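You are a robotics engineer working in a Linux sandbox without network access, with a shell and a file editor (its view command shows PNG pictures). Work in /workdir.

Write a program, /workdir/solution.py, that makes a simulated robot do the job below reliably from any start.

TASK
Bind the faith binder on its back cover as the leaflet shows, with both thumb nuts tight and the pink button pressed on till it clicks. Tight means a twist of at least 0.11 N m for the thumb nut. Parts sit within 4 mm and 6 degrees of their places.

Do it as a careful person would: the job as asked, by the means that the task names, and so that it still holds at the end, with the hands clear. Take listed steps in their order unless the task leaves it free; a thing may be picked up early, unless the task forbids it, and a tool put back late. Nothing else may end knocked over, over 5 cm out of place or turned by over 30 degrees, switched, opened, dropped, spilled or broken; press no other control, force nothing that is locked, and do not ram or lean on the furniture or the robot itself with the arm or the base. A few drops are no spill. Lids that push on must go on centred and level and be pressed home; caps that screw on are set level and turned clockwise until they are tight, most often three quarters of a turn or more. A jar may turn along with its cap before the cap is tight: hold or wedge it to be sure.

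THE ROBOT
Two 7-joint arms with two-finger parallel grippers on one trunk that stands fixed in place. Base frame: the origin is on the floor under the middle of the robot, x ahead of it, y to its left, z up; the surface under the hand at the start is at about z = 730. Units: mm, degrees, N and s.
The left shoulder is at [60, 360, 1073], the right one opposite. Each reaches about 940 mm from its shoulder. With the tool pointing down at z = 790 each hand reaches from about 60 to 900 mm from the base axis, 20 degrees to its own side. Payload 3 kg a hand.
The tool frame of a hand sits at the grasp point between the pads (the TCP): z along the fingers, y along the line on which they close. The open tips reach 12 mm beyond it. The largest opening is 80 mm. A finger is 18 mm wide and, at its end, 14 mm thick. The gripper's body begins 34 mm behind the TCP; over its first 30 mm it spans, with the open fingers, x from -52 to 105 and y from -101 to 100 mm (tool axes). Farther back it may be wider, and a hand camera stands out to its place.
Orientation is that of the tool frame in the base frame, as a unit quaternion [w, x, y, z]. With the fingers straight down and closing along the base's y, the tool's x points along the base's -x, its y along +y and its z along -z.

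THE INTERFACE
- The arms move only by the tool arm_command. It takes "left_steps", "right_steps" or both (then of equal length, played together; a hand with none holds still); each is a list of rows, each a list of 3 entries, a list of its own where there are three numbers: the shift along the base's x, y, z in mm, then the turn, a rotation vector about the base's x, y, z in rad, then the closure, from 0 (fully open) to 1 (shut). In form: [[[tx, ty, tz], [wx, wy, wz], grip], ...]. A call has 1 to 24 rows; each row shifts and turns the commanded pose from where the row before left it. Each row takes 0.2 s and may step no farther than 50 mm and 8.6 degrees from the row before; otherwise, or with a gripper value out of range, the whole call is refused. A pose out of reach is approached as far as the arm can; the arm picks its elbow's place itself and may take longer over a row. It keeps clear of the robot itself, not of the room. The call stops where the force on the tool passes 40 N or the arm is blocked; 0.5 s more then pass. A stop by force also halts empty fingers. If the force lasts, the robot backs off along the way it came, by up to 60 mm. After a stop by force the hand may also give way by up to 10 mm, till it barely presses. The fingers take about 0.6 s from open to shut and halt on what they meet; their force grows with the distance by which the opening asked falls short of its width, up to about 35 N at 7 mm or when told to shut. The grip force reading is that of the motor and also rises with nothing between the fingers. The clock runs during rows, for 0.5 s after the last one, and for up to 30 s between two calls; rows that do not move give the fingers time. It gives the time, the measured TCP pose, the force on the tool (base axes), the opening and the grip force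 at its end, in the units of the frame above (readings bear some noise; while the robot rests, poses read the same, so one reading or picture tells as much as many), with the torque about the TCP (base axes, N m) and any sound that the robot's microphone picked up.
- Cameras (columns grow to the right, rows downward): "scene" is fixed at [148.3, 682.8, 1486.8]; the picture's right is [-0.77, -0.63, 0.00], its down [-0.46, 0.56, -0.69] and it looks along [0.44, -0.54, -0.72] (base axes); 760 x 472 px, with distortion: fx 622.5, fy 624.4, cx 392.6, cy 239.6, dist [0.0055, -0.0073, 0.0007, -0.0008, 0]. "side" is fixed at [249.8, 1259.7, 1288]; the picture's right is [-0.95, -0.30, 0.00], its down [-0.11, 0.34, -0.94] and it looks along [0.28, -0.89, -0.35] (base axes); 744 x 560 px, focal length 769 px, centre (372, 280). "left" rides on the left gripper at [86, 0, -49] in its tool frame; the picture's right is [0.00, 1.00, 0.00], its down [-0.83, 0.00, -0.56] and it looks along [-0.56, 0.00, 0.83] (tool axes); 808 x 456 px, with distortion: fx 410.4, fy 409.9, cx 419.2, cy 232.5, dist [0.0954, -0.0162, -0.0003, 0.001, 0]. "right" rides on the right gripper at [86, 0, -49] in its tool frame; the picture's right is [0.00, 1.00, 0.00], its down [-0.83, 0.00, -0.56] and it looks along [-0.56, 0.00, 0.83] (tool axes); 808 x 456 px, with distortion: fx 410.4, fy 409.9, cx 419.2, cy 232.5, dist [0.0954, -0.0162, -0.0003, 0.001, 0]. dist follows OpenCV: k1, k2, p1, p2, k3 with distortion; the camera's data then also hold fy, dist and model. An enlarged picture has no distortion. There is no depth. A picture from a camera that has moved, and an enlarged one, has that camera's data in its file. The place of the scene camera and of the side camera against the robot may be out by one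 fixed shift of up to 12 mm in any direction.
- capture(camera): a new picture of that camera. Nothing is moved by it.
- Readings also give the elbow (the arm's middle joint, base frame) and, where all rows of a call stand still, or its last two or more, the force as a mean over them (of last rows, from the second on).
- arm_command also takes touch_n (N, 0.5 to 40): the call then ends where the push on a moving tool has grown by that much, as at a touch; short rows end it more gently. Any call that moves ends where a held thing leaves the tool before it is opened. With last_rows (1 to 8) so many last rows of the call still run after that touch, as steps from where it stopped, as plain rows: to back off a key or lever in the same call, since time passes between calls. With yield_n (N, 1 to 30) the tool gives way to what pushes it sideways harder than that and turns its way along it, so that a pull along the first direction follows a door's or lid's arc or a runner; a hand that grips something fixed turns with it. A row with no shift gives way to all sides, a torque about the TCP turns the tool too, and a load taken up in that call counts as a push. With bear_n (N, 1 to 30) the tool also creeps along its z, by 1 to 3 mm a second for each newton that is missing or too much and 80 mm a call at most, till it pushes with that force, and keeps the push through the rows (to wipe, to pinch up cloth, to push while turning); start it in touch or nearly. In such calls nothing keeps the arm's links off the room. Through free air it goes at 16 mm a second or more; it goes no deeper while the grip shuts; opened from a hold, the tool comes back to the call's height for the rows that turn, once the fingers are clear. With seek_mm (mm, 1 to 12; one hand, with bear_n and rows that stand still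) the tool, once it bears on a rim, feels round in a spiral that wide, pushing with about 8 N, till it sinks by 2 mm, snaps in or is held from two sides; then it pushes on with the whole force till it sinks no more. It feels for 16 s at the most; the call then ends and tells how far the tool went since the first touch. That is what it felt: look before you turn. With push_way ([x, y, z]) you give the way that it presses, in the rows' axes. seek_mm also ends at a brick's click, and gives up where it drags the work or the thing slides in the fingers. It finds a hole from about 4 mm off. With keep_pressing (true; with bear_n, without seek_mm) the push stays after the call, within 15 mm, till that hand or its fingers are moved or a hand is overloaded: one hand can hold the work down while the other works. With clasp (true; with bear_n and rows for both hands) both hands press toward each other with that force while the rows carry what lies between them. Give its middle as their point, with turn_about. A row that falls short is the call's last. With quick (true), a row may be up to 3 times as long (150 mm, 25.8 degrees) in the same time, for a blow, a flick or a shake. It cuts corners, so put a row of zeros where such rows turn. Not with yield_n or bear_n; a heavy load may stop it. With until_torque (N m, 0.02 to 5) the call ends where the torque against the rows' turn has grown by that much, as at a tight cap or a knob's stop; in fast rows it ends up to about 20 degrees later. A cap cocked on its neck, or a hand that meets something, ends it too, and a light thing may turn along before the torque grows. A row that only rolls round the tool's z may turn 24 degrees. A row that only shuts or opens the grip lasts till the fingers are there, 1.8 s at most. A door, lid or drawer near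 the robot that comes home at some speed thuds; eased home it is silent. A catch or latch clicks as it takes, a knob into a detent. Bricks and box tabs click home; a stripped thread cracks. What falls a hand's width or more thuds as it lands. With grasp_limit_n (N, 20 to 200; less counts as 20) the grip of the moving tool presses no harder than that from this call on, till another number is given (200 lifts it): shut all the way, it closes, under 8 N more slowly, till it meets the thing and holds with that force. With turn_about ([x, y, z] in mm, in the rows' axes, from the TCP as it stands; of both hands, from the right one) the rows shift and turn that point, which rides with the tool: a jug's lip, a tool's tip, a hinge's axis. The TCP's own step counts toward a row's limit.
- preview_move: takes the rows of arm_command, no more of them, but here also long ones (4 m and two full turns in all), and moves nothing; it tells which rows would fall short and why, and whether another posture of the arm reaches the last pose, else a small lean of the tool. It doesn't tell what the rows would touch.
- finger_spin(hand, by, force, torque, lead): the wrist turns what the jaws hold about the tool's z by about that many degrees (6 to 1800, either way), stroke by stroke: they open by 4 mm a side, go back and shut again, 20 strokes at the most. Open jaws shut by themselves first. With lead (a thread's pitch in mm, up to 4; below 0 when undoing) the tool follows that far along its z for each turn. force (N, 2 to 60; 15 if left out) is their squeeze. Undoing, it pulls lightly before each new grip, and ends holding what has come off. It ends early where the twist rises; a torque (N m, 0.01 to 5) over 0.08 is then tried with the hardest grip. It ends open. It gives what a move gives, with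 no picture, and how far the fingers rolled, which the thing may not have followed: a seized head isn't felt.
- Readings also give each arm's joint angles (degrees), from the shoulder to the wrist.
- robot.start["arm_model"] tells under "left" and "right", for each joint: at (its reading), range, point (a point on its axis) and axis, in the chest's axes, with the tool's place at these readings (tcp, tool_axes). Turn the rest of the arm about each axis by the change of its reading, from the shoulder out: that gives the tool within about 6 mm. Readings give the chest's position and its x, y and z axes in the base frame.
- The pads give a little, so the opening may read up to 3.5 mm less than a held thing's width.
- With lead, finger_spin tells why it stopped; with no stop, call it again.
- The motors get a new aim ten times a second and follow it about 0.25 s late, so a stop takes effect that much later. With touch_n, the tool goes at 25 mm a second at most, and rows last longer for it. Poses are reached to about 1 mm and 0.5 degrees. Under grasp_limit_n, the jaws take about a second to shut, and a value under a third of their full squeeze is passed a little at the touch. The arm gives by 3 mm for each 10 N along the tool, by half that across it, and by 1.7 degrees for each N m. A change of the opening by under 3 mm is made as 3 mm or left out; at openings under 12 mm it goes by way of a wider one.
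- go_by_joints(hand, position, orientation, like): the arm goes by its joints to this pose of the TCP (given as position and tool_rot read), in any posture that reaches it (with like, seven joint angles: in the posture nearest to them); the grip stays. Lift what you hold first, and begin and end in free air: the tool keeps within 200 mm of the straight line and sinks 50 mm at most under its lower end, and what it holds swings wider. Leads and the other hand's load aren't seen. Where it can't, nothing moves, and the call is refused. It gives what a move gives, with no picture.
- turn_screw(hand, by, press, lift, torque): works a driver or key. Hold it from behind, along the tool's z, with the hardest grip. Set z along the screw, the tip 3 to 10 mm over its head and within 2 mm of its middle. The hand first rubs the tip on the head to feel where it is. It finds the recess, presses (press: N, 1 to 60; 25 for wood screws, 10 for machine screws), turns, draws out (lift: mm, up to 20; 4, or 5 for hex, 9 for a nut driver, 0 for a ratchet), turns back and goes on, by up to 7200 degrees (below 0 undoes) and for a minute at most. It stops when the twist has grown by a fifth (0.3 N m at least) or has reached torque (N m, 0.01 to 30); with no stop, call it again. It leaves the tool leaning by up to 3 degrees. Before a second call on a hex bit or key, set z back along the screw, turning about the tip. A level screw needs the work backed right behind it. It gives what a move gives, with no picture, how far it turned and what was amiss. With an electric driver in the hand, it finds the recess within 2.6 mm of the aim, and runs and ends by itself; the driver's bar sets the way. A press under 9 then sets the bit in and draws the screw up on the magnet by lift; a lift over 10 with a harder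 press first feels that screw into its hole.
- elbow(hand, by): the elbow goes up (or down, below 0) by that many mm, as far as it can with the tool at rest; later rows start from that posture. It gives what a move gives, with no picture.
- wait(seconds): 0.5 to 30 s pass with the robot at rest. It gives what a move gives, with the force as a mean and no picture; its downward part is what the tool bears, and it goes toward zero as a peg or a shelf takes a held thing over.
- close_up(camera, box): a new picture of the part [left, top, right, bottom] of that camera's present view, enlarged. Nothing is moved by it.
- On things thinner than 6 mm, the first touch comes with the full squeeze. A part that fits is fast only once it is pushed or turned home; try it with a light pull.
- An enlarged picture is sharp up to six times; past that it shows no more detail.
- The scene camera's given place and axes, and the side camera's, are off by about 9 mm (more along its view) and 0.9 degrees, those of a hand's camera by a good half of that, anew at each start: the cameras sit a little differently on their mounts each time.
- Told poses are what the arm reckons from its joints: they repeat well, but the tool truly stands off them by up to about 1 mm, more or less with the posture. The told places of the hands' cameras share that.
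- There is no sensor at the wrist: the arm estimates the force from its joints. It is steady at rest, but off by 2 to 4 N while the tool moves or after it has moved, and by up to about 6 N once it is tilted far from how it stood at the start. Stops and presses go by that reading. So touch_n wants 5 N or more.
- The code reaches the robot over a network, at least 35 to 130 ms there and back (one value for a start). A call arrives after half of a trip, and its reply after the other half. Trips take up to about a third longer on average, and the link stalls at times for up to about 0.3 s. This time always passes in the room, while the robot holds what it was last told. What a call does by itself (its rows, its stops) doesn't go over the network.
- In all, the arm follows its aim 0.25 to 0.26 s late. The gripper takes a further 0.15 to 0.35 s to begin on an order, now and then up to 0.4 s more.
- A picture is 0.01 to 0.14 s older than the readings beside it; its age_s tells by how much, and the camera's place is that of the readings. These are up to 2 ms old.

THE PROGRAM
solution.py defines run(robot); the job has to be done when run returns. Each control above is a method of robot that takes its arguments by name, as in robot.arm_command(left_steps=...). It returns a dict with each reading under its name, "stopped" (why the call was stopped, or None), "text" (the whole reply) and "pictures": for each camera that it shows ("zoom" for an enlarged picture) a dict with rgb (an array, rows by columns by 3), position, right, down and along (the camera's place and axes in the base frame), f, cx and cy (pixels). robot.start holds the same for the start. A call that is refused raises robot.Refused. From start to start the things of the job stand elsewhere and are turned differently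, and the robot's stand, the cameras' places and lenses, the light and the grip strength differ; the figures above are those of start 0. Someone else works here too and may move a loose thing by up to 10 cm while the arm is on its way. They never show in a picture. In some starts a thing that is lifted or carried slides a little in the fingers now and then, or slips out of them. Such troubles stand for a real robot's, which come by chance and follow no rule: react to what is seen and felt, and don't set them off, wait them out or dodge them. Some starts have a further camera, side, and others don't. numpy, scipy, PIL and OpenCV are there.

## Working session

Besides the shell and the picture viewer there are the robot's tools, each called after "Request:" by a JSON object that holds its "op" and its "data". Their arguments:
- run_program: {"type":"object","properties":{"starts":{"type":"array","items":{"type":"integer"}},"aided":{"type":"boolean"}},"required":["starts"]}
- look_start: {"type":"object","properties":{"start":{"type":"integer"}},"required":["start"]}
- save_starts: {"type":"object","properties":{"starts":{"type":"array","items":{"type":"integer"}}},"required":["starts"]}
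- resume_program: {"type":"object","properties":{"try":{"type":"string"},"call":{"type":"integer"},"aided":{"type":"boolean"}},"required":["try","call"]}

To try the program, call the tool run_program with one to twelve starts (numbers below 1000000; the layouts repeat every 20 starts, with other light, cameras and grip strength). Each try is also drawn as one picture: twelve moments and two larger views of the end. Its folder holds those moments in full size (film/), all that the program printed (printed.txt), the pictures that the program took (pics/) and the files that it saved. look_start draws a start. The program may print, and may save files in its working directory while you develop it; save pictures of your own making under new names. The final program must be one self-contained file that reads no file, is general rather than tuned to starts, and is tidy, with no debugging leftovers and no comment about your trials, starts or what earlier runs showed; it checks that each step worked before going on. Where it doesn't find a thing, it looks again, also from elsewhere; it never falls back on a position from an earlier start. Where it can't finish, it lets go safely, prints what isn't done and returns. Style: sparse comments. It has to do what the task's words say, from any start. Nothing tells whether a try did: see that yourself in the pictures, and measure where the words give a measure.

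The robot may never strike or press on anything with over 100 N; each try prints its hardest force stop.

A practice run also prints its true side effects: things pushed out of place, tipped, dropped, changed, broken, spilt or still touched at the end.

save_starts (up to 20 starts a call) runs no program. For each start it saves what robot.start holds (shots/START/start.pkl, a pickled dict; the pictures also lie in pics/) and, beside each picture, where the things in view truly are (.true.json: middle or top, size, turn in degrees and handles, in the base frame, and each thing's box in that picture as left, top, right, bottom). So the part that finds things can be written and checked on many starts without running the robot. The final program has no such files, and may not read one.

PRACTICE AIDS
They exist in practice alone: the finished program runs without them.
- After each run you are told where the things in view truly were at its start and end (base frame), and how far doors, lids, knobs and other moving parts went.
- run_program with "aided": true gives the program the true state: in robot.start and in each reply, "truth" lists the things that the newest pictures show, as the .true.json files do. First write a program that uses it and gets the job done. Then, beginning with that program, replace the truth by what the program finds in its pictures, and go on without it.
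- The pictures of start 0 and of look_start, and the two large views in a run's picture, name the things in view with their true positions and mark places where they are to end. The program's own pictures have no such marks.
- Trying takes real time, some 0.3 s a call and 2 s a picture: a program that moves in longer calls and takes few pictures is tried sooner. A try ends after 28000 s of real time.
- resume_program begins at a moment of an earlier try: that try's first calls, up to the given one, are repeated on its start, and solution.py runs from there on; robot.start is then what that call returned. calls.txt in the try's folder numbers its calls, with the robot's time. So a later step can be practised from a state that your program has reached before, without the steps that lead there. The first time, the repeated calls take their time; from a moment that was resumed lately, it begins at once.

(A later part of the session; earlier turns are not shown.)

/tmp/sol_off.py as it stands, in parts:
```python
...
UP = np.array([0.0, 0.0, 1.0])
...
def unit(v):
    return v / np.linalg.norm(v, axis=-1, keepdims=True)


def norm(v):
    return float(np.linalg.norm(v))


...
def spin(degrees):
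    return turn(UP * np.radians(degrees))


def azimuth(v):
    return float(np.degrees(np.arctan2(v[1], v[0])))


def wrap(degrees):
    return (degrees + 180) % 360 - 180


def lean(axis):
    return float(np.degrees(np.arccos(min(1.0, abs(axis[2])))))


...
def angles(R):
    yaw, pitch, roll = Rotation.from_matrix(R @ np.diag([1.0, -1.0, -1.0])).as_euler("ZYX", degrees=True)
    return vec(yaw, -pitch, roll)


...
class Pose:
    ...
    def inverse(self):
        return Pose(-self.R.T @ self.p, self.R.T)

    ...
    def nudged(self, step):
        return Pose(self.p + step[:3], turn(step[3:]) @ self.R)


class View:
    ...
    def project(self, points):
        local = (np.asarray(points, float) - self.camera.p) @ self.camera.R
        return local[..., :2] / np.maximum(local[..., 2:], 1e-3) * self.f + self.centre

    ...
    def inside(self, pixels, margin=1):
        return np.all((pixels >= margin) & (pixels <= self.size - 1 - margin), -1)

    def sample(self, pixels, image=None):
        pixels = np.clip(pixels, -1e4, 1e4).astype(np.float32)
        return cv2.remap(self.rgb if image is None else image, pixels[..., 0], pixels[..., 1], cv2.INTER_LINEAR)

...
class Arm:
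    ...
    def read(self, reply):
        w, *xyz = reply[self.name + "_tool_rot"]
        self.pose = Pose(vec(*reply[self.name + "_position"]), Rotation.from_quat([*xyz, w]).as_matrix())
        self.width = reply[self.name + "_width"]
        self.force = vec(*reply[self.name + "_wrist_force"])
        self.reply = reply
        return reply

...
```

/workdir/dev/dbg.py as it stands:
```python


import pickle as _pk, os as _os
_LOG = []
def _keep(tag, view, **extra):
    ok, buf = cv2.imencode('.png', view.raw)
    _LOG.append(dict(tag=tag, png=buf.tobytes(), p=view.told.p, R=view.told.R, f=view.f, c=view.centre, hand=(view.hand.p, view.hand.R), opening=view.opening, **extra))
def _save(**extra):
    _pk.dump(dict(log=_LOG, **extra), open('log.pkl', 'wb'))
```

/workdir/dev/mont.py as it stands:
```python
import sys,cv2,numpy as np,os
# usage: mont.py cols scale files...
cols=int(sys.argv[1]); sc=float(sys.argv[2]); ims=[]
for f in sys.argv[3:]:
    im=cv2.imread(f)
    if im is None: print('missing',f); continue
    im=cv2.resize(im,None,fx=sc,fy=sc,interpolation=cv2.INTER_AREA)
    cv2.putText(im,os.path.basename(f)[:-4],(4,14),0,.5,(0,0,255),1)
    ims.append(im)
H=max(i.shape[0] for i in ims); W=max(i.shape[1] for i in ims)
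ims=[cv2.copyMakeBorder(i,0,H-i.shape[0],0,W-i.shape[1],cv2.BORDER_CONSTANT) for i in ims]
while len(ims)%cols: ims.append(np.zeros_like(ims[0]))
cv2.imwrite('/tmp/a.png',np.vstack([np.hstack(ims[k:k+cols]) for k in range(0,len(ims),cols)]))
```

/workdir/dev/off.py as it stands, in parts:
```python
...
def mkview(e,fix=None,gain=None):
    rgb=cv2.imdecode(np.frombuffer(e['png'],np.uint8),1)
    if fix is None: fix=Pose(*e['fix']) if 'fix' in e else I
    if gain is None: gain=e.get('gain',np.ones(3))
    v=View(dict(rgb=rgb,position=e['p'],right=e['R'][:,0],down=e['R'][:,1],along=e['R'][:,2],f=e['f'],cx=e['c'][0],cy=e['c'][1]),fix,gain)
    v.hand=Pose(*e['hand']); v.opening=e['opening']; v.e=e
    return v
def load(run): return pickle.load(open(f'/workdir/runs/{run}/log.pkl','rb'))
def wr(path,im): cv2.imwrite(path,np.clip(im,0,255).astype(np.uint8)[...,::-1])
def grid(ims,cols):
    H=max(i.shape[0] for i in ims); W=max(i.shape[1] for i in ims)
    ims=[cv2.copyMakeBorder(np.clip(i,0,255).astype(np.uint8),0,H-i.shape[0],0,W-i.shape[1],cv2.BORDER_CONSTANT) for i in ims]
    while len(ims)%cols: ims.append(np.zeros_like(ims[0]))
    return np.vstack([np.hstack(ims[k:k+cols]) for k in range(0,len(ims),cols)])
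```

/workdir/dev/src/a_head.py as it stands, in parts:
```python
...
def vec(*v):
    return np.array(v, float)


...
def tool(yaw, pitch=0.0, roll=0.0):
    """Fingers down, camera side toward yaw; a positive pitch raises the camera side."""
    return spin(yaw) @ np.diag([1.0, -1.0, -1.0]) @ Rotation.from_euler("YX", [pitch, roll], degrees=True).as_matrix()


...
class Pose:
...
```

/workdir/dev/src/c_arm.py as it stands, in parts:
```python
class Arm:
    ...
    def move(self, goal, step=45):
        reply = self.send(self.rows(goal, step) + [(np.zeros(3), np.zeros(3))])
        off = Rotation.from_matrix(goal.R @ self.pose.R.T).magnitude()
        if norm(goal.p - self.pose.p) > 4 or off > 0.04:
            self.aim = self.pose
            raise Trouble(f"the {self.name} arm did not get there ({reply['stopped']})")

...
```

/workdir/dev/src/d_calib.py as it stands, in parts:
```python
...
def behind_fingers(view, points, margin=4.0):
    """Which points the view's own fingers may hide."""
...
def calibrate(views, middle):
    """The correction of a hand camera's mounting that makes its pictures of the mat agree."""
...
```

```bash
cd /workdir; cat > dev/kin.py <<'EOF'
import pickle,numpy as np
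from scipy.spatial.transform import Rotation as Rot
M=pickle.load(open('/workdir/shots/0/start.pkl','rb'))['arm_model']
def fk(h,q):
    m=M[h]; P=np.array(m['point']+[m['tcp']]); A=np.array(m['axis'])
    for i in range(7):
        R=Rot.from_rotvec(A[i]/np.linalg.norm(A[i])*np.radians(q[i]-m['at'][i])).as_matrix()
        P[i+1:]=(P[i+1:]-P[i])@R.T+P[i]; A[i+1:]=A[i+1:]@R.T
    return P+[0,0,1073],A
EOF
cat > /tmp/t.py <<'EOF'
import sys; sys.path.insert(0,'/workdir/dev')
from off import *
from kin import fk
for run in ('007_start6','007_start9','007_start1'):
    D=load(run)
    for e in D['log']:
        if e['arm']=='right' and 'q' in e:
            P,A=fk('right',e['q'])
            if P[3][1]<-330: print(run,e['tag'],'tcp',np.round(P[7]),'yaw',round(angles(e['hand'][1])[0]),'elbow',np.round(P[3]),'wrist',np.round(P[4]),e['q'])
EOF
python3 /tmp/t.py
```

```text
007_start6 far tcp [ 661. -252. 1085.] yaw 180 elbow [ 227. -333. 1353.] wrist [ 611. -267. 1304.] [9.0, 16.5, 0.7, 92.7, 1.7, 80.5, 9.4]
007_start6 near tcp [ 510. -231. 1060.] yaw 180 elbow [ 175. -335. 1378.] wrist [ 546. -249. 1282.] [10.3, 6.5, 2.7, 109.8, 6.6, 94.8, 12.0]
007_start6 cal1 tcp [ 653. -207.  930.] yaw -70 elbow [ 248. -332. 1338.] wrist [ 566. -218. 1136.] [2.0, 21.4, 15.4, 112.5, -21.2, 48.3, -79.2]
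007_start6 cal2 tcp [ 553. -243.  897.] yaw -140 elbow [ 178. -343. 1377.] wrist [ 428. -273. 1082.] [-2.7, 7.0, 16.2, 144.1, 15.3, 17.2, -40.9]
007_start9 near tcp [ 512. -230. 1061.] yaw 180 elbow [ 178. -332. 1376.] wrist [ 549. -247. 1282.] [13.9, 7.1, -1.0, 108.9, 7.0, 95.5, 11.6]
007_start9 cal2 tcp [ 554. -243.  899.] yaw -140 elbow [ 177. -339. 1377.] wrist [ 429. -271. 1084.] [3.1, 6.8, 10.6, 143.8, 17.1, 17.6, -42.0]
007_start9 smallA tcp [ 531. -381.  844.] yaw 180 elbow [ 218. -351. 1359.] wrist [ 474. -373. 1062.] [9.1, 14.5, -11.1, 137.1, 4.2, 37.0, -5.1]
007_start9 smallB tcp [ 535. -381.  777.] yaw 156 elbow [ 262. -338. 1329.] wrist [ 449. -361.  984.] [10.6, 24.0, -10.6, 140.1, 14.6, 16.6, 11.4]
007_start9 smallA tcp [ 592. -354.  852.] yaw 180 elbow [ 249. -337. 1339.] wrist [ 535. -348. 1070.] [11.7, 21.1, -10.9, 124.7, 5.6, 42.9, -3.1]
007_start1 far tcp [ 662. -250. 1086.] yaw 180 elbow [ 229. -334. 1351.] wrist [ 613. -266. 1305.] [7.6, 16.9, 2.5, 92.1, 1.1, 80.9, 9.9]
007_start1 near tcp [ 510. -230. 1059.] yaw -180 elbow [ 177. -336. 1377.] wrist [ 547. -248. 1280.] [8.7, 6.8, 4.5, 109.6, 6.4, 95.0, 12.0]
007_start1 cal1 tcp [ 653. -207.  930.] yaw -70 elbow [ 248. -334. 1339.] wrist [ 565. -218. 1137.] [0.7, 21.3, 16.8, 112.8, -22.1, 47.9, -78.5]
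007_start1 cal2 tcp [ 553. -243.  898.] yaw -140 elbow [ 178. -344. 1377.] wrist [ 428. -273. 1082.] [-4.1, 7.0, 17.5, 144.1, 14.2, 17.2, -40.2]
007_start1 page tcp [ 755. -352.  910.] yaw -179 elbow [ 357. -352. 1208.] wrist [ 743. -351. 1135.] [2.4, 51.0, -3.0, 61.9, 2.4, 87.3, -1.0]
007_start1 smallA tcp [ 508. -325.  853.] yaw 180 elbow [ 197. -347. 1369.] wrist [ 450. -330. 1070.] [6.6, 10.2, -2.2, 141.6, 1.7, 36.2, 3.0]
007_start1 smallB tcp [ 513. -326.  784.] yaw 162 elbow [ 246. -335. 1341.] wrist [ 426. -326.  992.] [9.4, 20.4, -4.1, 144.4, 5.2, 15.6, 18.8]
007_start1 smallA tcp [ 515. -267.  854.] yaw -180 elbow [ 202. -330. 1365.] wrist [ 457. -281. 1071.] [12.5, 11.8, -1.2, 139.0, 2.7, 37.0, 8.9]
```

View /workdir/runs/007_start17/film.png

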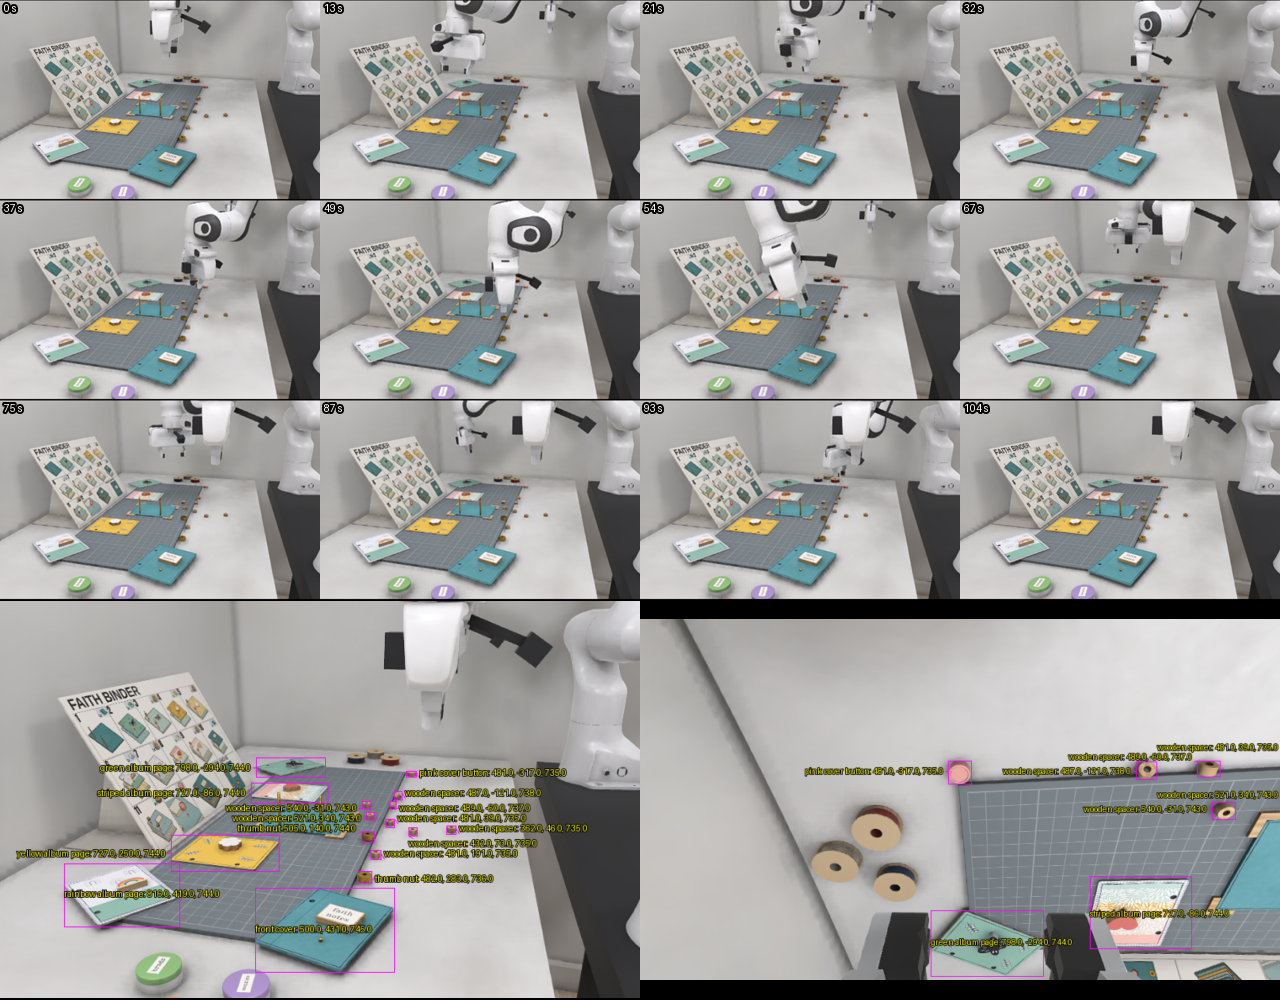

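```bash
cd /workdir; cat dev/src/a_head.py dev/src/b_view.py dev/src/c_arm.py dev/dbg.py > solution.py; cat >> solution.py <<'EOF'
def run(robot):
    L,R=Arm(robot,'left'),Arm(robot,'right')
    def st(a): print(np.round(a.pose.p),a.reply[a.name+'_elbow'],a.reply[a.name+'_joint angles'])
    for x in (560,500,460,430):
        R.move(Pose(vec(x,-300,1020),tool(180)),step=20); st(R)
    L.move(Pose(vec(560,150,1150),tool(60,-55))); st(L)
    robot.capture(camera='left')
    L.move(Pose(vec(560,150,1250),tool(50,-80))); st(L)
    robot.capture(camera='left')
EOF
```

```text
(no output)
```

Request:
{"op": "run_program", "data": {"starts": [2]}}

```text
start 2: the program ran to its end; ended at 16 s after 8 calls; force stops 0; side effects: none; picture: runs/008_start2/film.png
truly, at the start (base frame, mm): green album page middle [791.0, -288.0, 744.0], turned 35.0 degrees; wooden spacer middle [547.0, -14.0, 743.0], turned -107.0 degrees; wooden spacer middle [519.0, -113.0, 743.0], turned -104.0 degrees; yellow album page middle [727.0, 250.0, 744.0], turned -90.0 degrees; wooden spacer middle [396.0, 56.0, 735.0], turned 25.0 degrees; wooden spacer middle [459.0, 178.0, 735.0], turned -58.0 degrees; rainbow album page middle [741.0, 435.0, 744.0], turned -30.0 degrees; wooden spacer middle [396.0, -91.0, 735.0], turned -104.0 degrees; wooden spacer middle [511.0, -169.0, 743.0], turned -172.0 degrees; striped album page middle [727.0, -86.0, 744.0], turned -90.0 degrees; wooden spacer middle [564.0, -285.0, 743.0], turned -164.0 degrees; wooden spacer middle [524.0, 79.0, 743.0], turned 45.0 degrees; front cover middle [552.0, 412.0, 745.0], turned 16.0 degrees; thumb nut middle [467.0, 74.0, 736.0], turned -142.0 degrees; thumb nut middle [484.0, 249.0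, 740.0], turned 89.0 degrees; pink cover button middle [512.0, 25.0, 743.0], turned -177.0 degrees
truly, at the end (base frame, mm): green album page middle [791.0, -288.0, 744.0], turned 35.0 degrees; wooden spacer middle [547.0, -14.0, 743.0], turned -107.0 degrees; wooden spacer middle [519.0, -113.0, 743.0], turned -104.0 degrees; yellow album page middle [727.0, 250.0, 744.0], turned -90.0 degrees; wooden spacer middle [396.0, 56.0, 735.0], turned 25.0 degrees; wooden spacer middle [459.0, 178.0, 735.0], turned -58.0 degrees; rainbow album page middle [741.0, 435.0, 744.0], turned -30.0 degrees; wooden spacer middle [396.0, -91.0, 735.0], turned -104.0 degrees; wooden spacer middle [511.0, -169.0, 743.0], turned -172.0 degrees; striped album page middle [727.0, -86.0, 744.0], turned -90.0 degrees; wooden spacer middle [564.0, -285.0, 743.0], turned -164.0 degrees; wooden spacer middle [524.0, 79.0, 743.0], turned 45.0 degrees; front cover middle [552.0, 412.0, 745.0], turned 16.0 degrees; thumb nut middle [467.0, 74.0, 736.0], turned -142.0 degrees; thumb nut middle [484.0, 249.0, 740.0], turned 89.0 degrees; pink cover button middle [512.0, 25.0, 743.0], turned -177.0 degrees
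[ 560. -300. 1020.] [121.1, -362.0, 1394.0] [29.7, -4.4, -22.7, 131.3, -2.1, 52.7, 8.4]
[ 500. -300. 1020.] [67.2, -389.0, 1398.1] [28.6, -15.0, -20.5, 142.2, -6.6, 52.1, 12.9]
[ 460. -300. 1020.] [29.9, -410.0, 1394.0] [29.2, -22.6, -20.4, 149.0, -9.8, 52.8, 16.1]
[ 430. -300. 1020.] [1.2, -422.0, 1388.0] [28.0, -28.3, -18.8, 153.7, -11.0, 53.8, 17.8]
[ 560.  150. 1150.] [181.0, 344.1, 1375.9] [13.2, 7.5, -8.3, 104.7, 49.4, 96.3, -122.7]
[ 560.  150. 1251.] [235.0, 350.1, 1349.0] [6.2, 17.8, -6.5, 87.8, 67.6, 124.8, -116.9]
```

```bash
cd /workdir; python3 dev/mont.py 2 1 $(ls runs/008_start2/pics/*left.png | tail -2); python3 -c "
import cv2; im=cv2.imread('/tmp/a.png'); cv2.imwrite('/tmp/a.png',im[::-1,::-1])"
```

```text
(no output)
```

View /tmp/a.png

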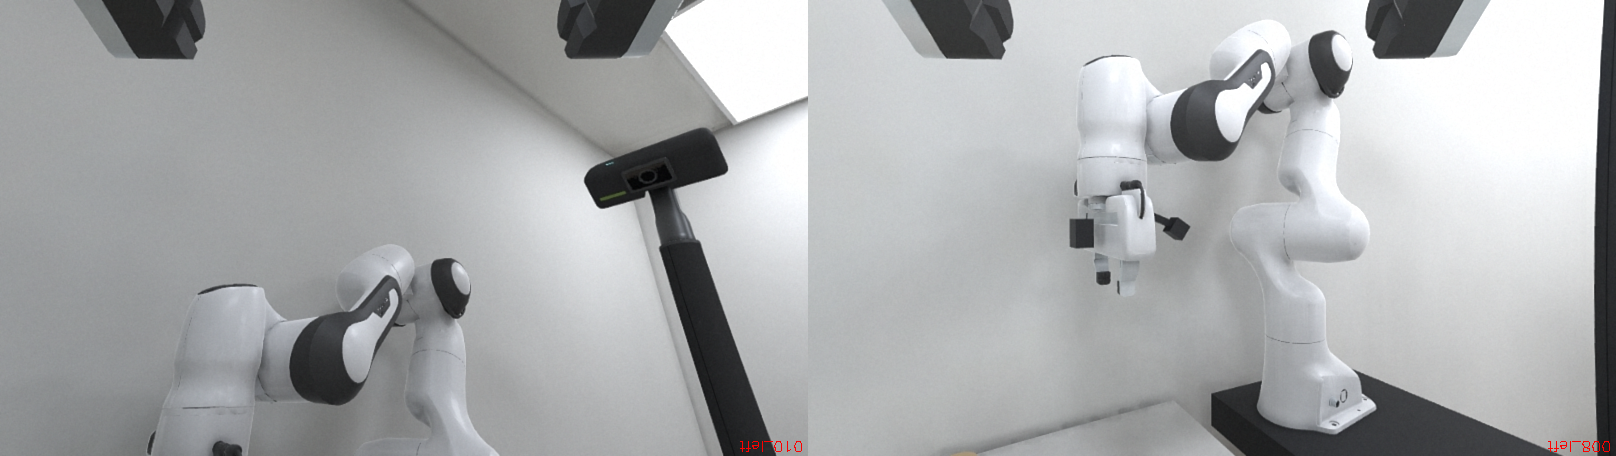

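```bash
cd /workdir
cat > dev/src/e_fit.py <<'EOF'


def ring(radius, z, count, middle=(0, 0)):
    a = np.linspace(0, 2 * np.pi, count, endpoint=False)
    out = np.column_stack([np.cos(a), np.sin(a), 0 * a])
    return out * radius + [*middle, z], np.cross(UP, out)


def line(a, b, count):
    a, b = np.array(a, float), np.array(b, float)
    return np.linspace(a, b, count), np.tile(unit(b - a), (count, 1))


def joined(pieces):
    return [np.concatenate(column) for column in zip(*pieces)]


def drum_outline(eye, radius, low, high, count=48):
    """The edges of a cylinder along z that an eye sees, in the cylinder's frame."""
    pieces = []
    for z, open_to_eye in ((low, eye[2] < low), (high, eye[2] > high)):
        points, tangents = ring(radius, z, count)
        keep = open_to_eye | (points[:, :2] @ eye[:2] > radius ** 2)
        pieces.append((points[keep], tangents[keep]))
    return joined(pieces + flanks(eye, radius, low + 1, high - 1, count // 6))


def flanks(eye, radius, low, high, count):
    if norm(eye[:2]) < 2 * radius:
        return []
    half = np.degrees(np.arccos(radius / norm(eye[:2])))
    feet = [spin(azimuth(eye) + side * half)[:, 0] * radius for side in (-1, 1)]
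    return [line(foot + UP * low, foot + UP * high, count) for foot in feet]


@dataclass(frozen=True)
class Drum:
    """A round part; its frame lies in its middle, with z along its axis."""
    name: str
    radius: float
    height: float
    bore: float
    hue: tuple

    def outline(self, eye):
        pieces = [drum_outline(eye, self.radius, -self.height / 2, self.height / 2)]
        if self.bore and abs(eye[2]) > 0.2 * norm(eye):
            pieces.append(ring(self.bore, np.sign(eye[2]) * self.height / 2, 32))
        return joined(pieces)

    def hull(self):
        return np.vstack([ring(self.radius, side * self.height / 2, 24)[0] for side in (-1, 1)])


@dataclass(frozen=True)
class Sheet:
    """A page or cover; its frame lies in the middle of its top face, with the holes toward x."""
    name: str
    half: tuple
    thickness: float
    knob: tuple = None

    def outline(self, eye):
        x, y = self.half
        pieces = [line((s * x, 6 - y, 0), (s * x, y - 6, 0), 36) for s in (-1, 1)]
        pieces += [line((6 - x, s * y, 0), (x - 6, s * y, 0), 28) for s in (-1, 1)]
        if self.knob:
            pieces += [ring(HOLE, 0, 24, middle[:2]) for middle in HOLES]
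        return joined(pieces)

    def hull(self):
        x, y = self.half
        return np.array([(a * x, b * y, z) for a, b in ((1, 1), (1, -1), (-1, -1), (-1, 1)) for z in (0, -self.thickness)])


def edges(view, points, tangents, reach):
    """Looks across a model's edges, that many mm each way, for the edges in the picture."""
    pixels = view.project(points)
    along = unit(view.project(points + 0.1 * tangents) - pixels + 1e-9)
    across = along[:, ::-1] * [-1, 1]
    scale = view.scale(points.mean(0))
    span = max(reach * scale, 3.0)
    stride = max(0.5, span / 14)
    offsets = np.arange(-np.ceil(span / stride) - 5, np.ceil(span / stride) + 6) * stride
    profile = sum(view.sample(pixels[:, None] + offsets[:, None] * across[:, None] + k * stride * along[:, None])
                  for k in (-3, -1.5, 0, 1.5, 3))
    profile = np.log(profile / 5 + 25)
    profile += 1.5 * (profile - profile.mean(-1, keepdims=True))
    width = max(1.3, 1.0 / stride)
    slope = np.linalg.norm(ndimage.gaussian_filter1d(profile, width, axis=1, order=1), axis=-1) * width * 2.5
    best = 5 + np.argmax((np.minimum(slope, 0.5 + 0.2 * slope) * np.exp(-(offsets / span) ** 2))[:, 5:-5], 1)
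    rows = np.arange(len(points))
    for _ in range(2):
        best = np.clip(best + np.sign(slope[rows, best + 1] - slope[rows, best - 1]).astype(int)
                       * (slope[rows, best] < np.maximum(slope[rows, best + 1], slope[rows, best - 1])), 2, len(offsets) - 3)
    before, peak, after = (slope[rows, best + k] for k in (-1, 0, 1))
    shift = offsets[best] + stride * np.clip((after - before) / np.maximum(2 * (2 * peak - before - after), 1e-6), -1, 1)
    seen = view.inside(pixels, min(span, 8)) & view.inside(pixels + shift[:, None] * across, 3)
    seen &= ~behind_fingers(view, points, 0.3)
    return across, shift / scale, np.clip((peak - 0.04) / 0.12, 0, 1) * seen, seen


def fit(model, pose, views, reaches=(3, 2, 1.2, 0.7, 0.4), give=(30, 30, 30, 30, 30, 30)):
    """Moves a model's pose till its edges lie on those in the views.

    give tells how far it may depart from the first guess, in mm and degrees.
    Returns the pose and the share of its edges that was found.
    """
    stiffness = 1 / (np.array(give, float) * np.r_[1, 1, 1, np.radians([1, 1, 1])])
    total = np.zeros(6)
    for reach in np.repeat(reaches, 2):
        slopes, misses, weights, found = [], [], [], []
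        for view in views:
            points, tangents = model.outline(pose.inverse()(view.camera.p))
            points, tangents = pose(points), tangents @ pose.R.T
            across, miss, strength, seen = edges(view, points, tangents, reach)
            scale = view.scale(points.mean(0))
            pull = np.column_stack([np.sum((view.project(points + 0.01 * e) - view.project(points)) * across, 1)
                                    for e in np.eye(3)]) / 0.01 / scale
            tolerance = max(reach / 3, 0.6 / scale)
            slopes.append(np.hstack([pull, np.cross(points - pose.p, pull)]))
            misses.append(miss)
            weights.append(np.column_stack([strength, np.full(len(miss), tolerance)]))
            found.append((strength * np.exp(-(miss / max(0.25, 1.2 / scale)) ** 2))[seen])
        slopes, misses, (strength, tolerance) = np.vstack(slopes), np.concatenate(misses), np.vstack(weights).T
        step = np.zeros(6)
        for _ in range(4):
            weight = strength / (1 + ((misses - slopes @ step) / tolerance) ** 2) ** 2 / (2 * tolerance) ** 2
            step = np.linalg.solve(slopes.T * weight @ slopes + np.diag(stiffness ** 2),
                                   slopes.T * weight @ misses - stiffness ** 2 * total)
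        pose, total = pose.nudged(step), total + step
    found = np.concatenate(found)
    return pose, float(found.sum() / max(len(found), 20))
EOF
cat > dev/src/f_parts.py <<'EOF'


HOLE, HOLES = 3.75, np.array([[45.0, -40.0, 0.0], [45.0, 40.0, 0.0]])
SPACER = Drum("spacer", 8.0, 10.0, 3.5, ())
NUT = Drum("thumb nut", 10.9, 12.0, 3.2, ())
BUTTON = Drum("button", 12.0, 10.0, 0.0, ())
BACK = Sheet("back cover", (60, 78), 4.0)
FRONT = Sheet("front cover", (60, 78), 4.0, (0, 0))
GREEN = Sheet("green page", (57, 74), 3.0, (0, 0))
YELLOW = Sheet("yellow page", (57, 74), 3.0, (0, 0))
RAINBOW = Sheet("rainbow page", (57, 74), 3.0, (0, 0))
STRIPED = Sheet("striped page", (57, 74), 3.0, (0, 0))
EOF
cat >> dev/off.py <<'EOF'
import os
RUNS=['006_start12']+['007_start%d'%k for k in (1,6,9,13,18,19)]
def calibrated(run):
    D=load(run); f=f'/workdir/runs/{run}/fix.pkl'
    if os.path.exists(f): fx=pickle.load(open(f,'rb'))
    else:
        fx={}
        for arm,s in (('left',1),('right',-1)):
            E=[e for e in D['log'] if e['arm']==arm][:6]
            x=calibrate([mkview(e) for e in E],vec(660,s*170,0)); fx[arm]=(x.p,x.R)
        pickle.dump(fx,open(f,'wb'))
    for e in D['log']: e['fix']=fx[e['arm']]
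    return D
def overlay(v,model,pose,im=None,col=(255,0,0),r=1):
    im=np.clip(v.rgb,0,255).astype(np.uint8).copy() if im is None else im
    pts,_=model.outline(pose.inverse()(v.camera.p)); pts=pose(pts)
    hid=behind_fingers(v,pts,.3)
    for q,h in zip(v.project(pts),hid):
        if np.all(np.abs(q)<3000): cv2.circle(im,(int(round(q[0]*8)),int(round(q[1]*8))),int(r*8),(0,0,255) if h else col,-1,cv2.LINE_AA,3)
    return im
MODELS={'green':'GREEN','yellow':'YELLOW','rainbow':'RAINBOW','striped':'STRIPED','front':'FRONT','wooden':'SPACER','thumb':'NUT','pink':'BUTTON'}
def model_of(t): return getattr(S,MODELS[t['name'].split()[0]])
EOF
cat > /tmp/t.py <<'EOF'
import sys; sys.path.insert(0,'/workdir/dev')
from off import *
best={}
for run in RUNS:
    D=calibrated(run)
    for e in D['log']:
        if e['tag']!='page': continue
        t=e['thing']; m=model_of(t); v=mkview(e)
        p0=Pose(vec(*t['centre'])-[0,0,3],spin(t['yaw']+180))
        p,sc=fit(m,p0,[v],give=(10,10,5,5,5,10))
        print(run,m.name,np.round(p.p-vec(*t['centre']),1),round(wrap(azimuth(p.R[:,0])-t['yaw']-180),1),round(lean(p.R[:,2]),1),t['tilt'],round(sc,2))
        c=p.inverse()(v.camera.p)
        off=norm(c[:2]-[-10,0])/c[2]
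        if t['tilt']==0 and (m.name not in best or off<best[m.name][0]): best[m.name]=(off,v,p,m)
ims=[]
for n,(off,v,p,m) in best.items():
    Y,X=np.meshgrid(np.arange(-80,80,1/3.5),np.arange(-63,63,1/3.5))
    a=v.sample(v.project(p(np.stack([X,Y,0*X],-1)))).copy()
    Y,X=np.meshgrid(np.arange(-35,35,1/6.3),np.arange(-45,25,1/6.3))
    b=v.sample(v.project(p(np.stack([X,Y,0*X+10],-1)))).copy()
    for k in range(-60,61,20):
        cv2.line(a,(0,int((k+63)*3.5)),(8,int((k+63)*3.5)),(255,0,0)); cv2.line(a,(int((k+80)*3.5),0),(int((k+80)*3.5),8),(255,0,0))
    for h in HOLES: cv2.circle(a,(int((h[1]+80)*3.5),int((h[0]+63)*3.5)),13,(255,0,0))
    for k in range(-40,41,10):
        cv2.line(b,(0,int((k+45)*6.3)),(441,int((k+45)*6.3)),(255,0,0) if k else (0,0,255)); cv2.line(b,(int((k+35)*6.3),0),(int((k+35)*6.3),441),(255,0,0) if k else (0,0,255))
    ims.append(np.hstack([a[:441],b[:441,:441]]))
wr('/tmp/a.png',grid(ims,2))
EOF
python3 /tmp/t.py
```

```text
006_start12 yellow page [ 1.1  1.5 -3.8] -0.1 0.1 0 0.81
006_start12 front cover [ 1.7  1.6 -6.5] 0.0 0.9 4 0.64
006_start12 rainbow page [ 0.5  1.6 -4.2] -0.0 4.9 5 0.78
006_start12 green page [ 0.7  0.2 -3.3] 0.3 0.0 0 0.8
006_start12 striped page [ 0.8  0.3 -4.4] -0.1 0.2 0 0.82
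007_start1 front cover [-0.   0.  -3.4] -0.5 0.0 0 0.78
007_start1 yellow page [ 0.5  0.4 -2.8] 0.0 0.1 0 0.81
007_start1 rainbow page [ 0.8  0.5 -3.2] 0.3 0.3 0 0.82
007_start1 green page [ 0.1  0.2 -3.5] 0.3 0.3 0 0.78
007_start1 striped page [-0.1 -0.1 -3.3] -0.2 0.1 0 0.8
007_start6 yellow page [ 0.8  0.5 -3. ] 0.1 0.0 0 0.81
007_start6 front cover [ 0.4  0.1 -3.6] 0.4 0.1 0 0.75
007_start6 rainbow page [ 2.5  0.4 -7.1] -0.3 0.7 0 0.75
007_start6 green page [ 1.3  1.4 -4. ] -0.1 0.2 0 0.82
007_start6 striped page [ 1.1  1.5 -4.3] 0.3 0.2 0 0.81
007_start9 yellow page [-0.5  0.1 -3. ] 0.1 0.1 0 0.81
007_start9 front cover [-0.6  0.  -2.9] -0.2 0.1 0 0.75
007_start9 rainbow page [-0.3 -0.2 -3. ] -0.4 0.1 0 0.81
007_start9 green page [-0.2 -0.4 -3.2] 0.1 0.2 0 0.87
007_start9 striped page [-0.4  0.1 -3.9] 0.0 0.0 0 0.83
007_start13 yellow page [-0.8  0.  -3.5] -0.0 0.0 0 0.82
007_start13 front cover [-0.8 -0.  -3.6] 0.0 0.0 0 0.75
007_start13 rainbow page [-0.7 -0.1 -3.6] -0.0 0.0 0 0.81
007_start13 green page [-0.3  0.9 -2.9] 0.1 0.1 0 0.82
007_start13 striped page [-0.1  1.6 -3.1] 0.0 0.1 0 0.82
007_start18 yellow page [ 1.9  0.6 -3.4] 0.1 0.1 0 0.81
007_start18 front cover [ 0.9  0.4 -3.5] 0.1 0.1 0 0.75
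007_start18 rainbow page [ 1.   0.5 -3.6] -0.4 0.0 0 0.83
007_start18 green page [ 0.3  0.8 -3.7] 0.0 0.2 0 0.78
007_start18 striped page [ 0.5  0.6 -3.7] -0.4 0.2 0 0.86
007_start19 yellow page [-0.4  0.6 -4.6] 0.0 0.1 0 0.81
007_start19 front cover [-0.6  0.4 -4.7] -0.3 3.1 3 0.74
007_start19 rainbow page [ 0.3  0.5 -4.4] -0.1 0.2 0 0.79
007_start19 green page [ 0.5  0.7 -3.6] -0.0 0.2 0 0.79
007_start19 striped page [ 0.2  0.5 -3.6] 0.2 0.1 0 0.83
```

View /tmp/a.png

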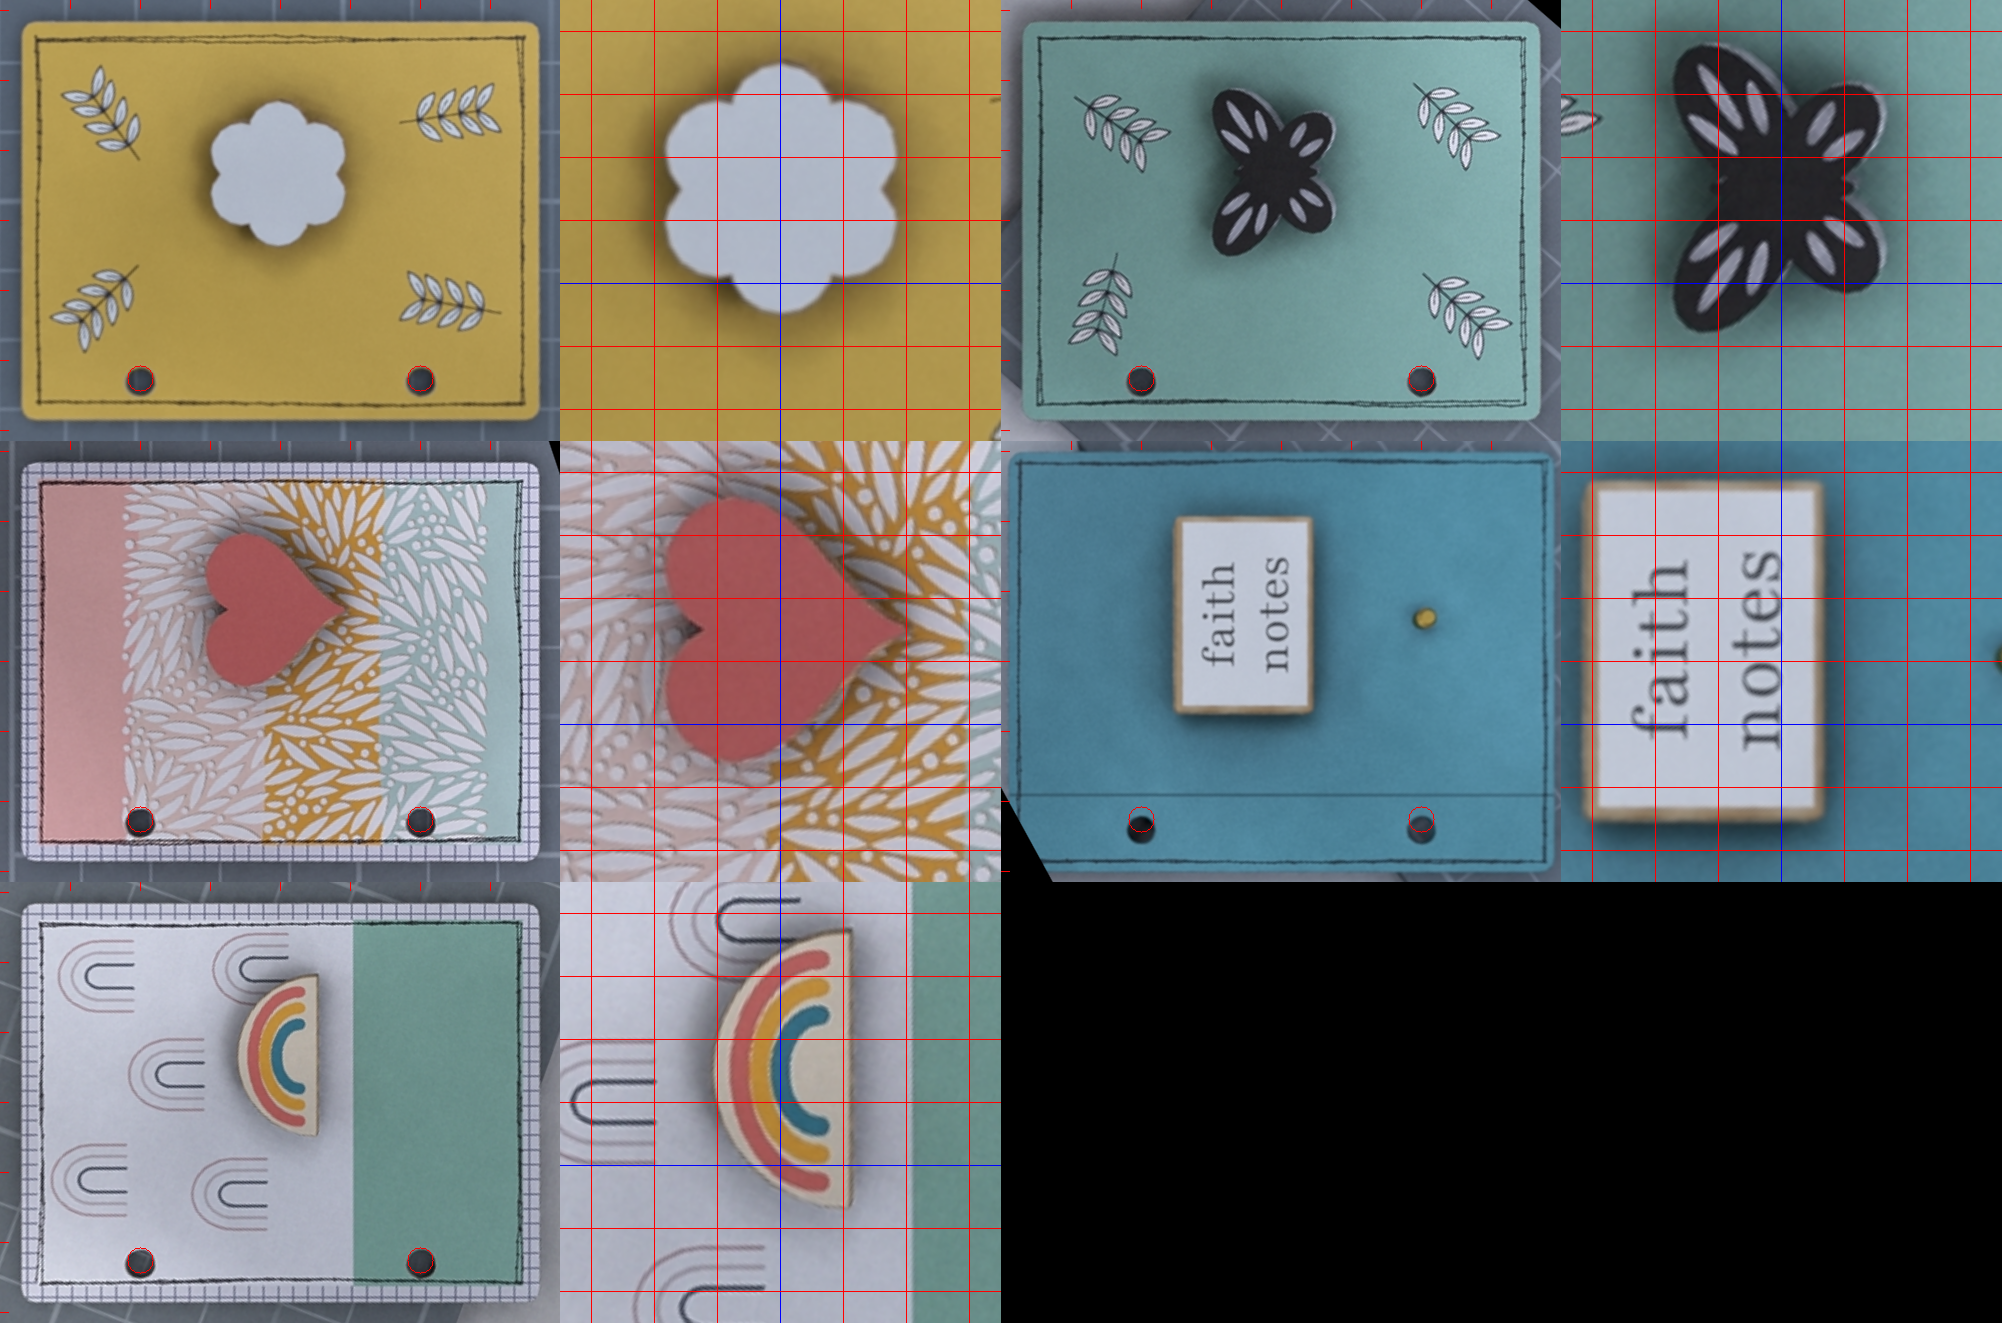

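```bash
cd /workdir; cat > /tmp/t.py <<'EOF'
import sys; sys.path.insert(0,'/workdir/dev')
from off import *
ims=[]
for run in RUNS:
    D=calibrated(run)
    for arm in ('left','right'):
        e=[e for e in D['log'] if e['tag']=='fingers34' and e['arm']==arm][0]; v=mkview(e)
        print(run,arm,np.round(v.hand.inverse()(v.camera.p),1),np.round(e['fix'][0],1),v.opening)
        Y,Z=np.meshgrid(np.arange(-38,38,1/6),np.arange(18,-14,-1/6))
        a=v.sample(v.project(v.hand(np.stack([9+0*Y,Y,Z],-1)))).copy()*1.5
        for y in (-v.opening/2,v.opening/2): cv2.line(a,(int((y+38)*6),0),(int((y+38)*6),200),(255,0,0))
        cv2.line(a,(0,36),(460,36),(255,0,0))
        ims.append(a)
wr('/tmp/a.png',grid(ims,4))
EOF
python3 /tmp/t.py
```

```text
006_start12 left [ 85.6   1.7 -56.8] [ 1.5  4.4 -6.4] 34.3
006_start12 right [ 81.8  -2.4 -39.1] [-2.3 -2.4 10.8] 34.3
007_start1 left [ 80.8  -1.  -47.2] [-0.6  3.6  4.3] 34.3
007_start1 right [ 79.8   1.8 -37.5] [ 2.  -1.3 13.3] 33.7
007_start6 left [ 89.1   2.3 -49.2] [ 2.  -2.8 -2. ] 34.2
007_start6 right [ 79.4  -2.7 -46.8] [-2.7  3.9  5.7] 33.8
007_start9 left [ 92.8  -2.5 -48.4] [-2.5 -6.4 -3.5] 34.0
007_start9 right [ 85.3  -0.9 -56.6] [-0.8  4.6 -5.7] 34.0
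007_start13 left [ 79.2  -0.2 -46. ] [-0.1  4.2  6.4] 34.3
007_start13 right [ 81.    0.  -41.2] [-0.1 -0.2  9.6] 34.0
007_start18 left [ 81.1  -2.8 -43.6] [-3.1  0.8  7. ] 33.9
007_start18 right [ 87.7  -0.9 -47.2] [-0.8 -2.7  0.7] 33.9
007_start19 left [ 84.3  -0.7 -44.7] [-0.5 -0.7  4.6] 33.6
007_start19 right [ 87.7   1.3 -49.3] [ 1.2 -1.2 -1. ] 34.2
```

View /tmp/a.png

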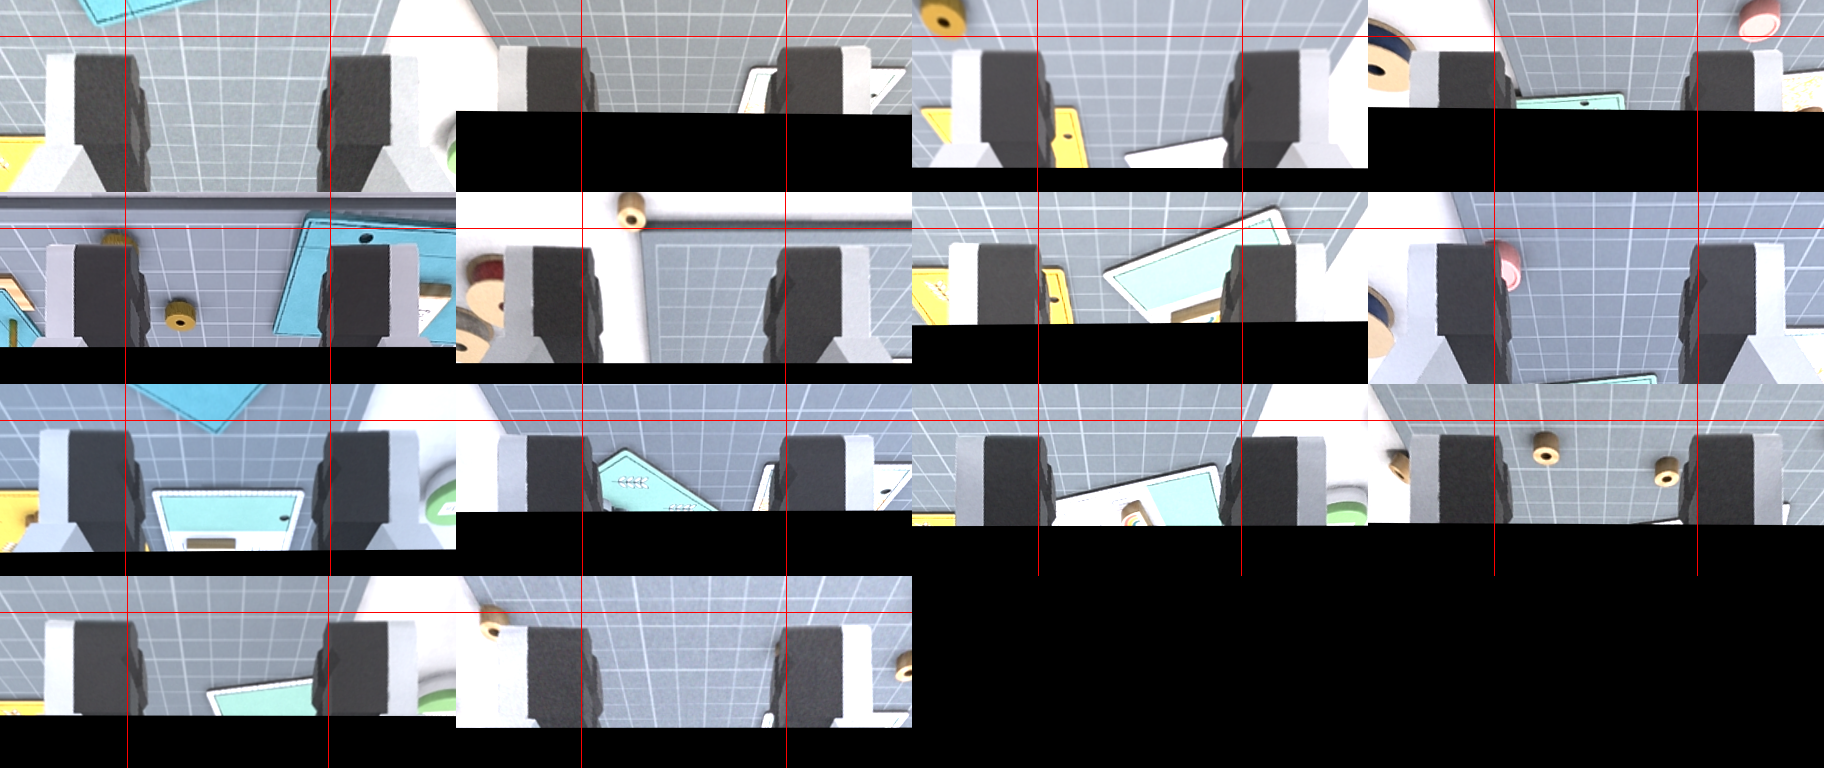

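```bash
cd /workdir; cat >> dev/src/d_calib.py <<'EOF'


def white_balance(view):
    """Gains that make the bare table, the brighter part of the view, neutral."""
    pixels = view.raw[::4, ::4].reshape(-1, 3).astype(float)
    light = pixels.mean(1)
    table = np.median(pixels[(light > np.percentile(light, 55)) & (pixels.max(1) < 250)], 0)
    return table.mean() / table
EOF
python3 - <<'EOF'
s=open('/workdir/dev/off.py').read()
s=s.replace("    for e in D['log']: e['fix']=fx[e['arm']]\n","    gn={e['arm']:white_balance(mkview(e)) for e in D['log'] if e['tag']=='near'}\n    for e in D['log']: e['fix']=fx[e['arm']]; e['gain']=gn[e['arm']]\n")
open('/workdir/dev/off.py','w').write(s)
EOF
cat > /tmp/t.py <<'EOF'
import sys; sys.path.insert(0,'/workdir/dev')
from off import *
ims=[]
for run in RUNS:
    D=calibrated(run)
    for e in D['log']:
        if e['tag'] in('smallA','smallB') and e['thing']['tilt']:
            v=mkview(e); t=e['thing']; q=v.project(vec(*t['centre'])); s=v.scale(vec(*t['centre']))
            M=np.array([[1,0,-q[0]+20*s],[0,1,-q[1]+20*s]])*(260/40/s)
            a=cv2.warpAffine(v.rgb,M,(260,260)); cv2.putText(a,f"{run[9:]} {t['tilt']} {t['yaw']}",(3,12),0,.45,(255,0,0)); ims.append(a)
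wr('/tmp/a.png',grid(ims,6))
EOF
python3 /tmp/t.py
```

```text
(no output)
```

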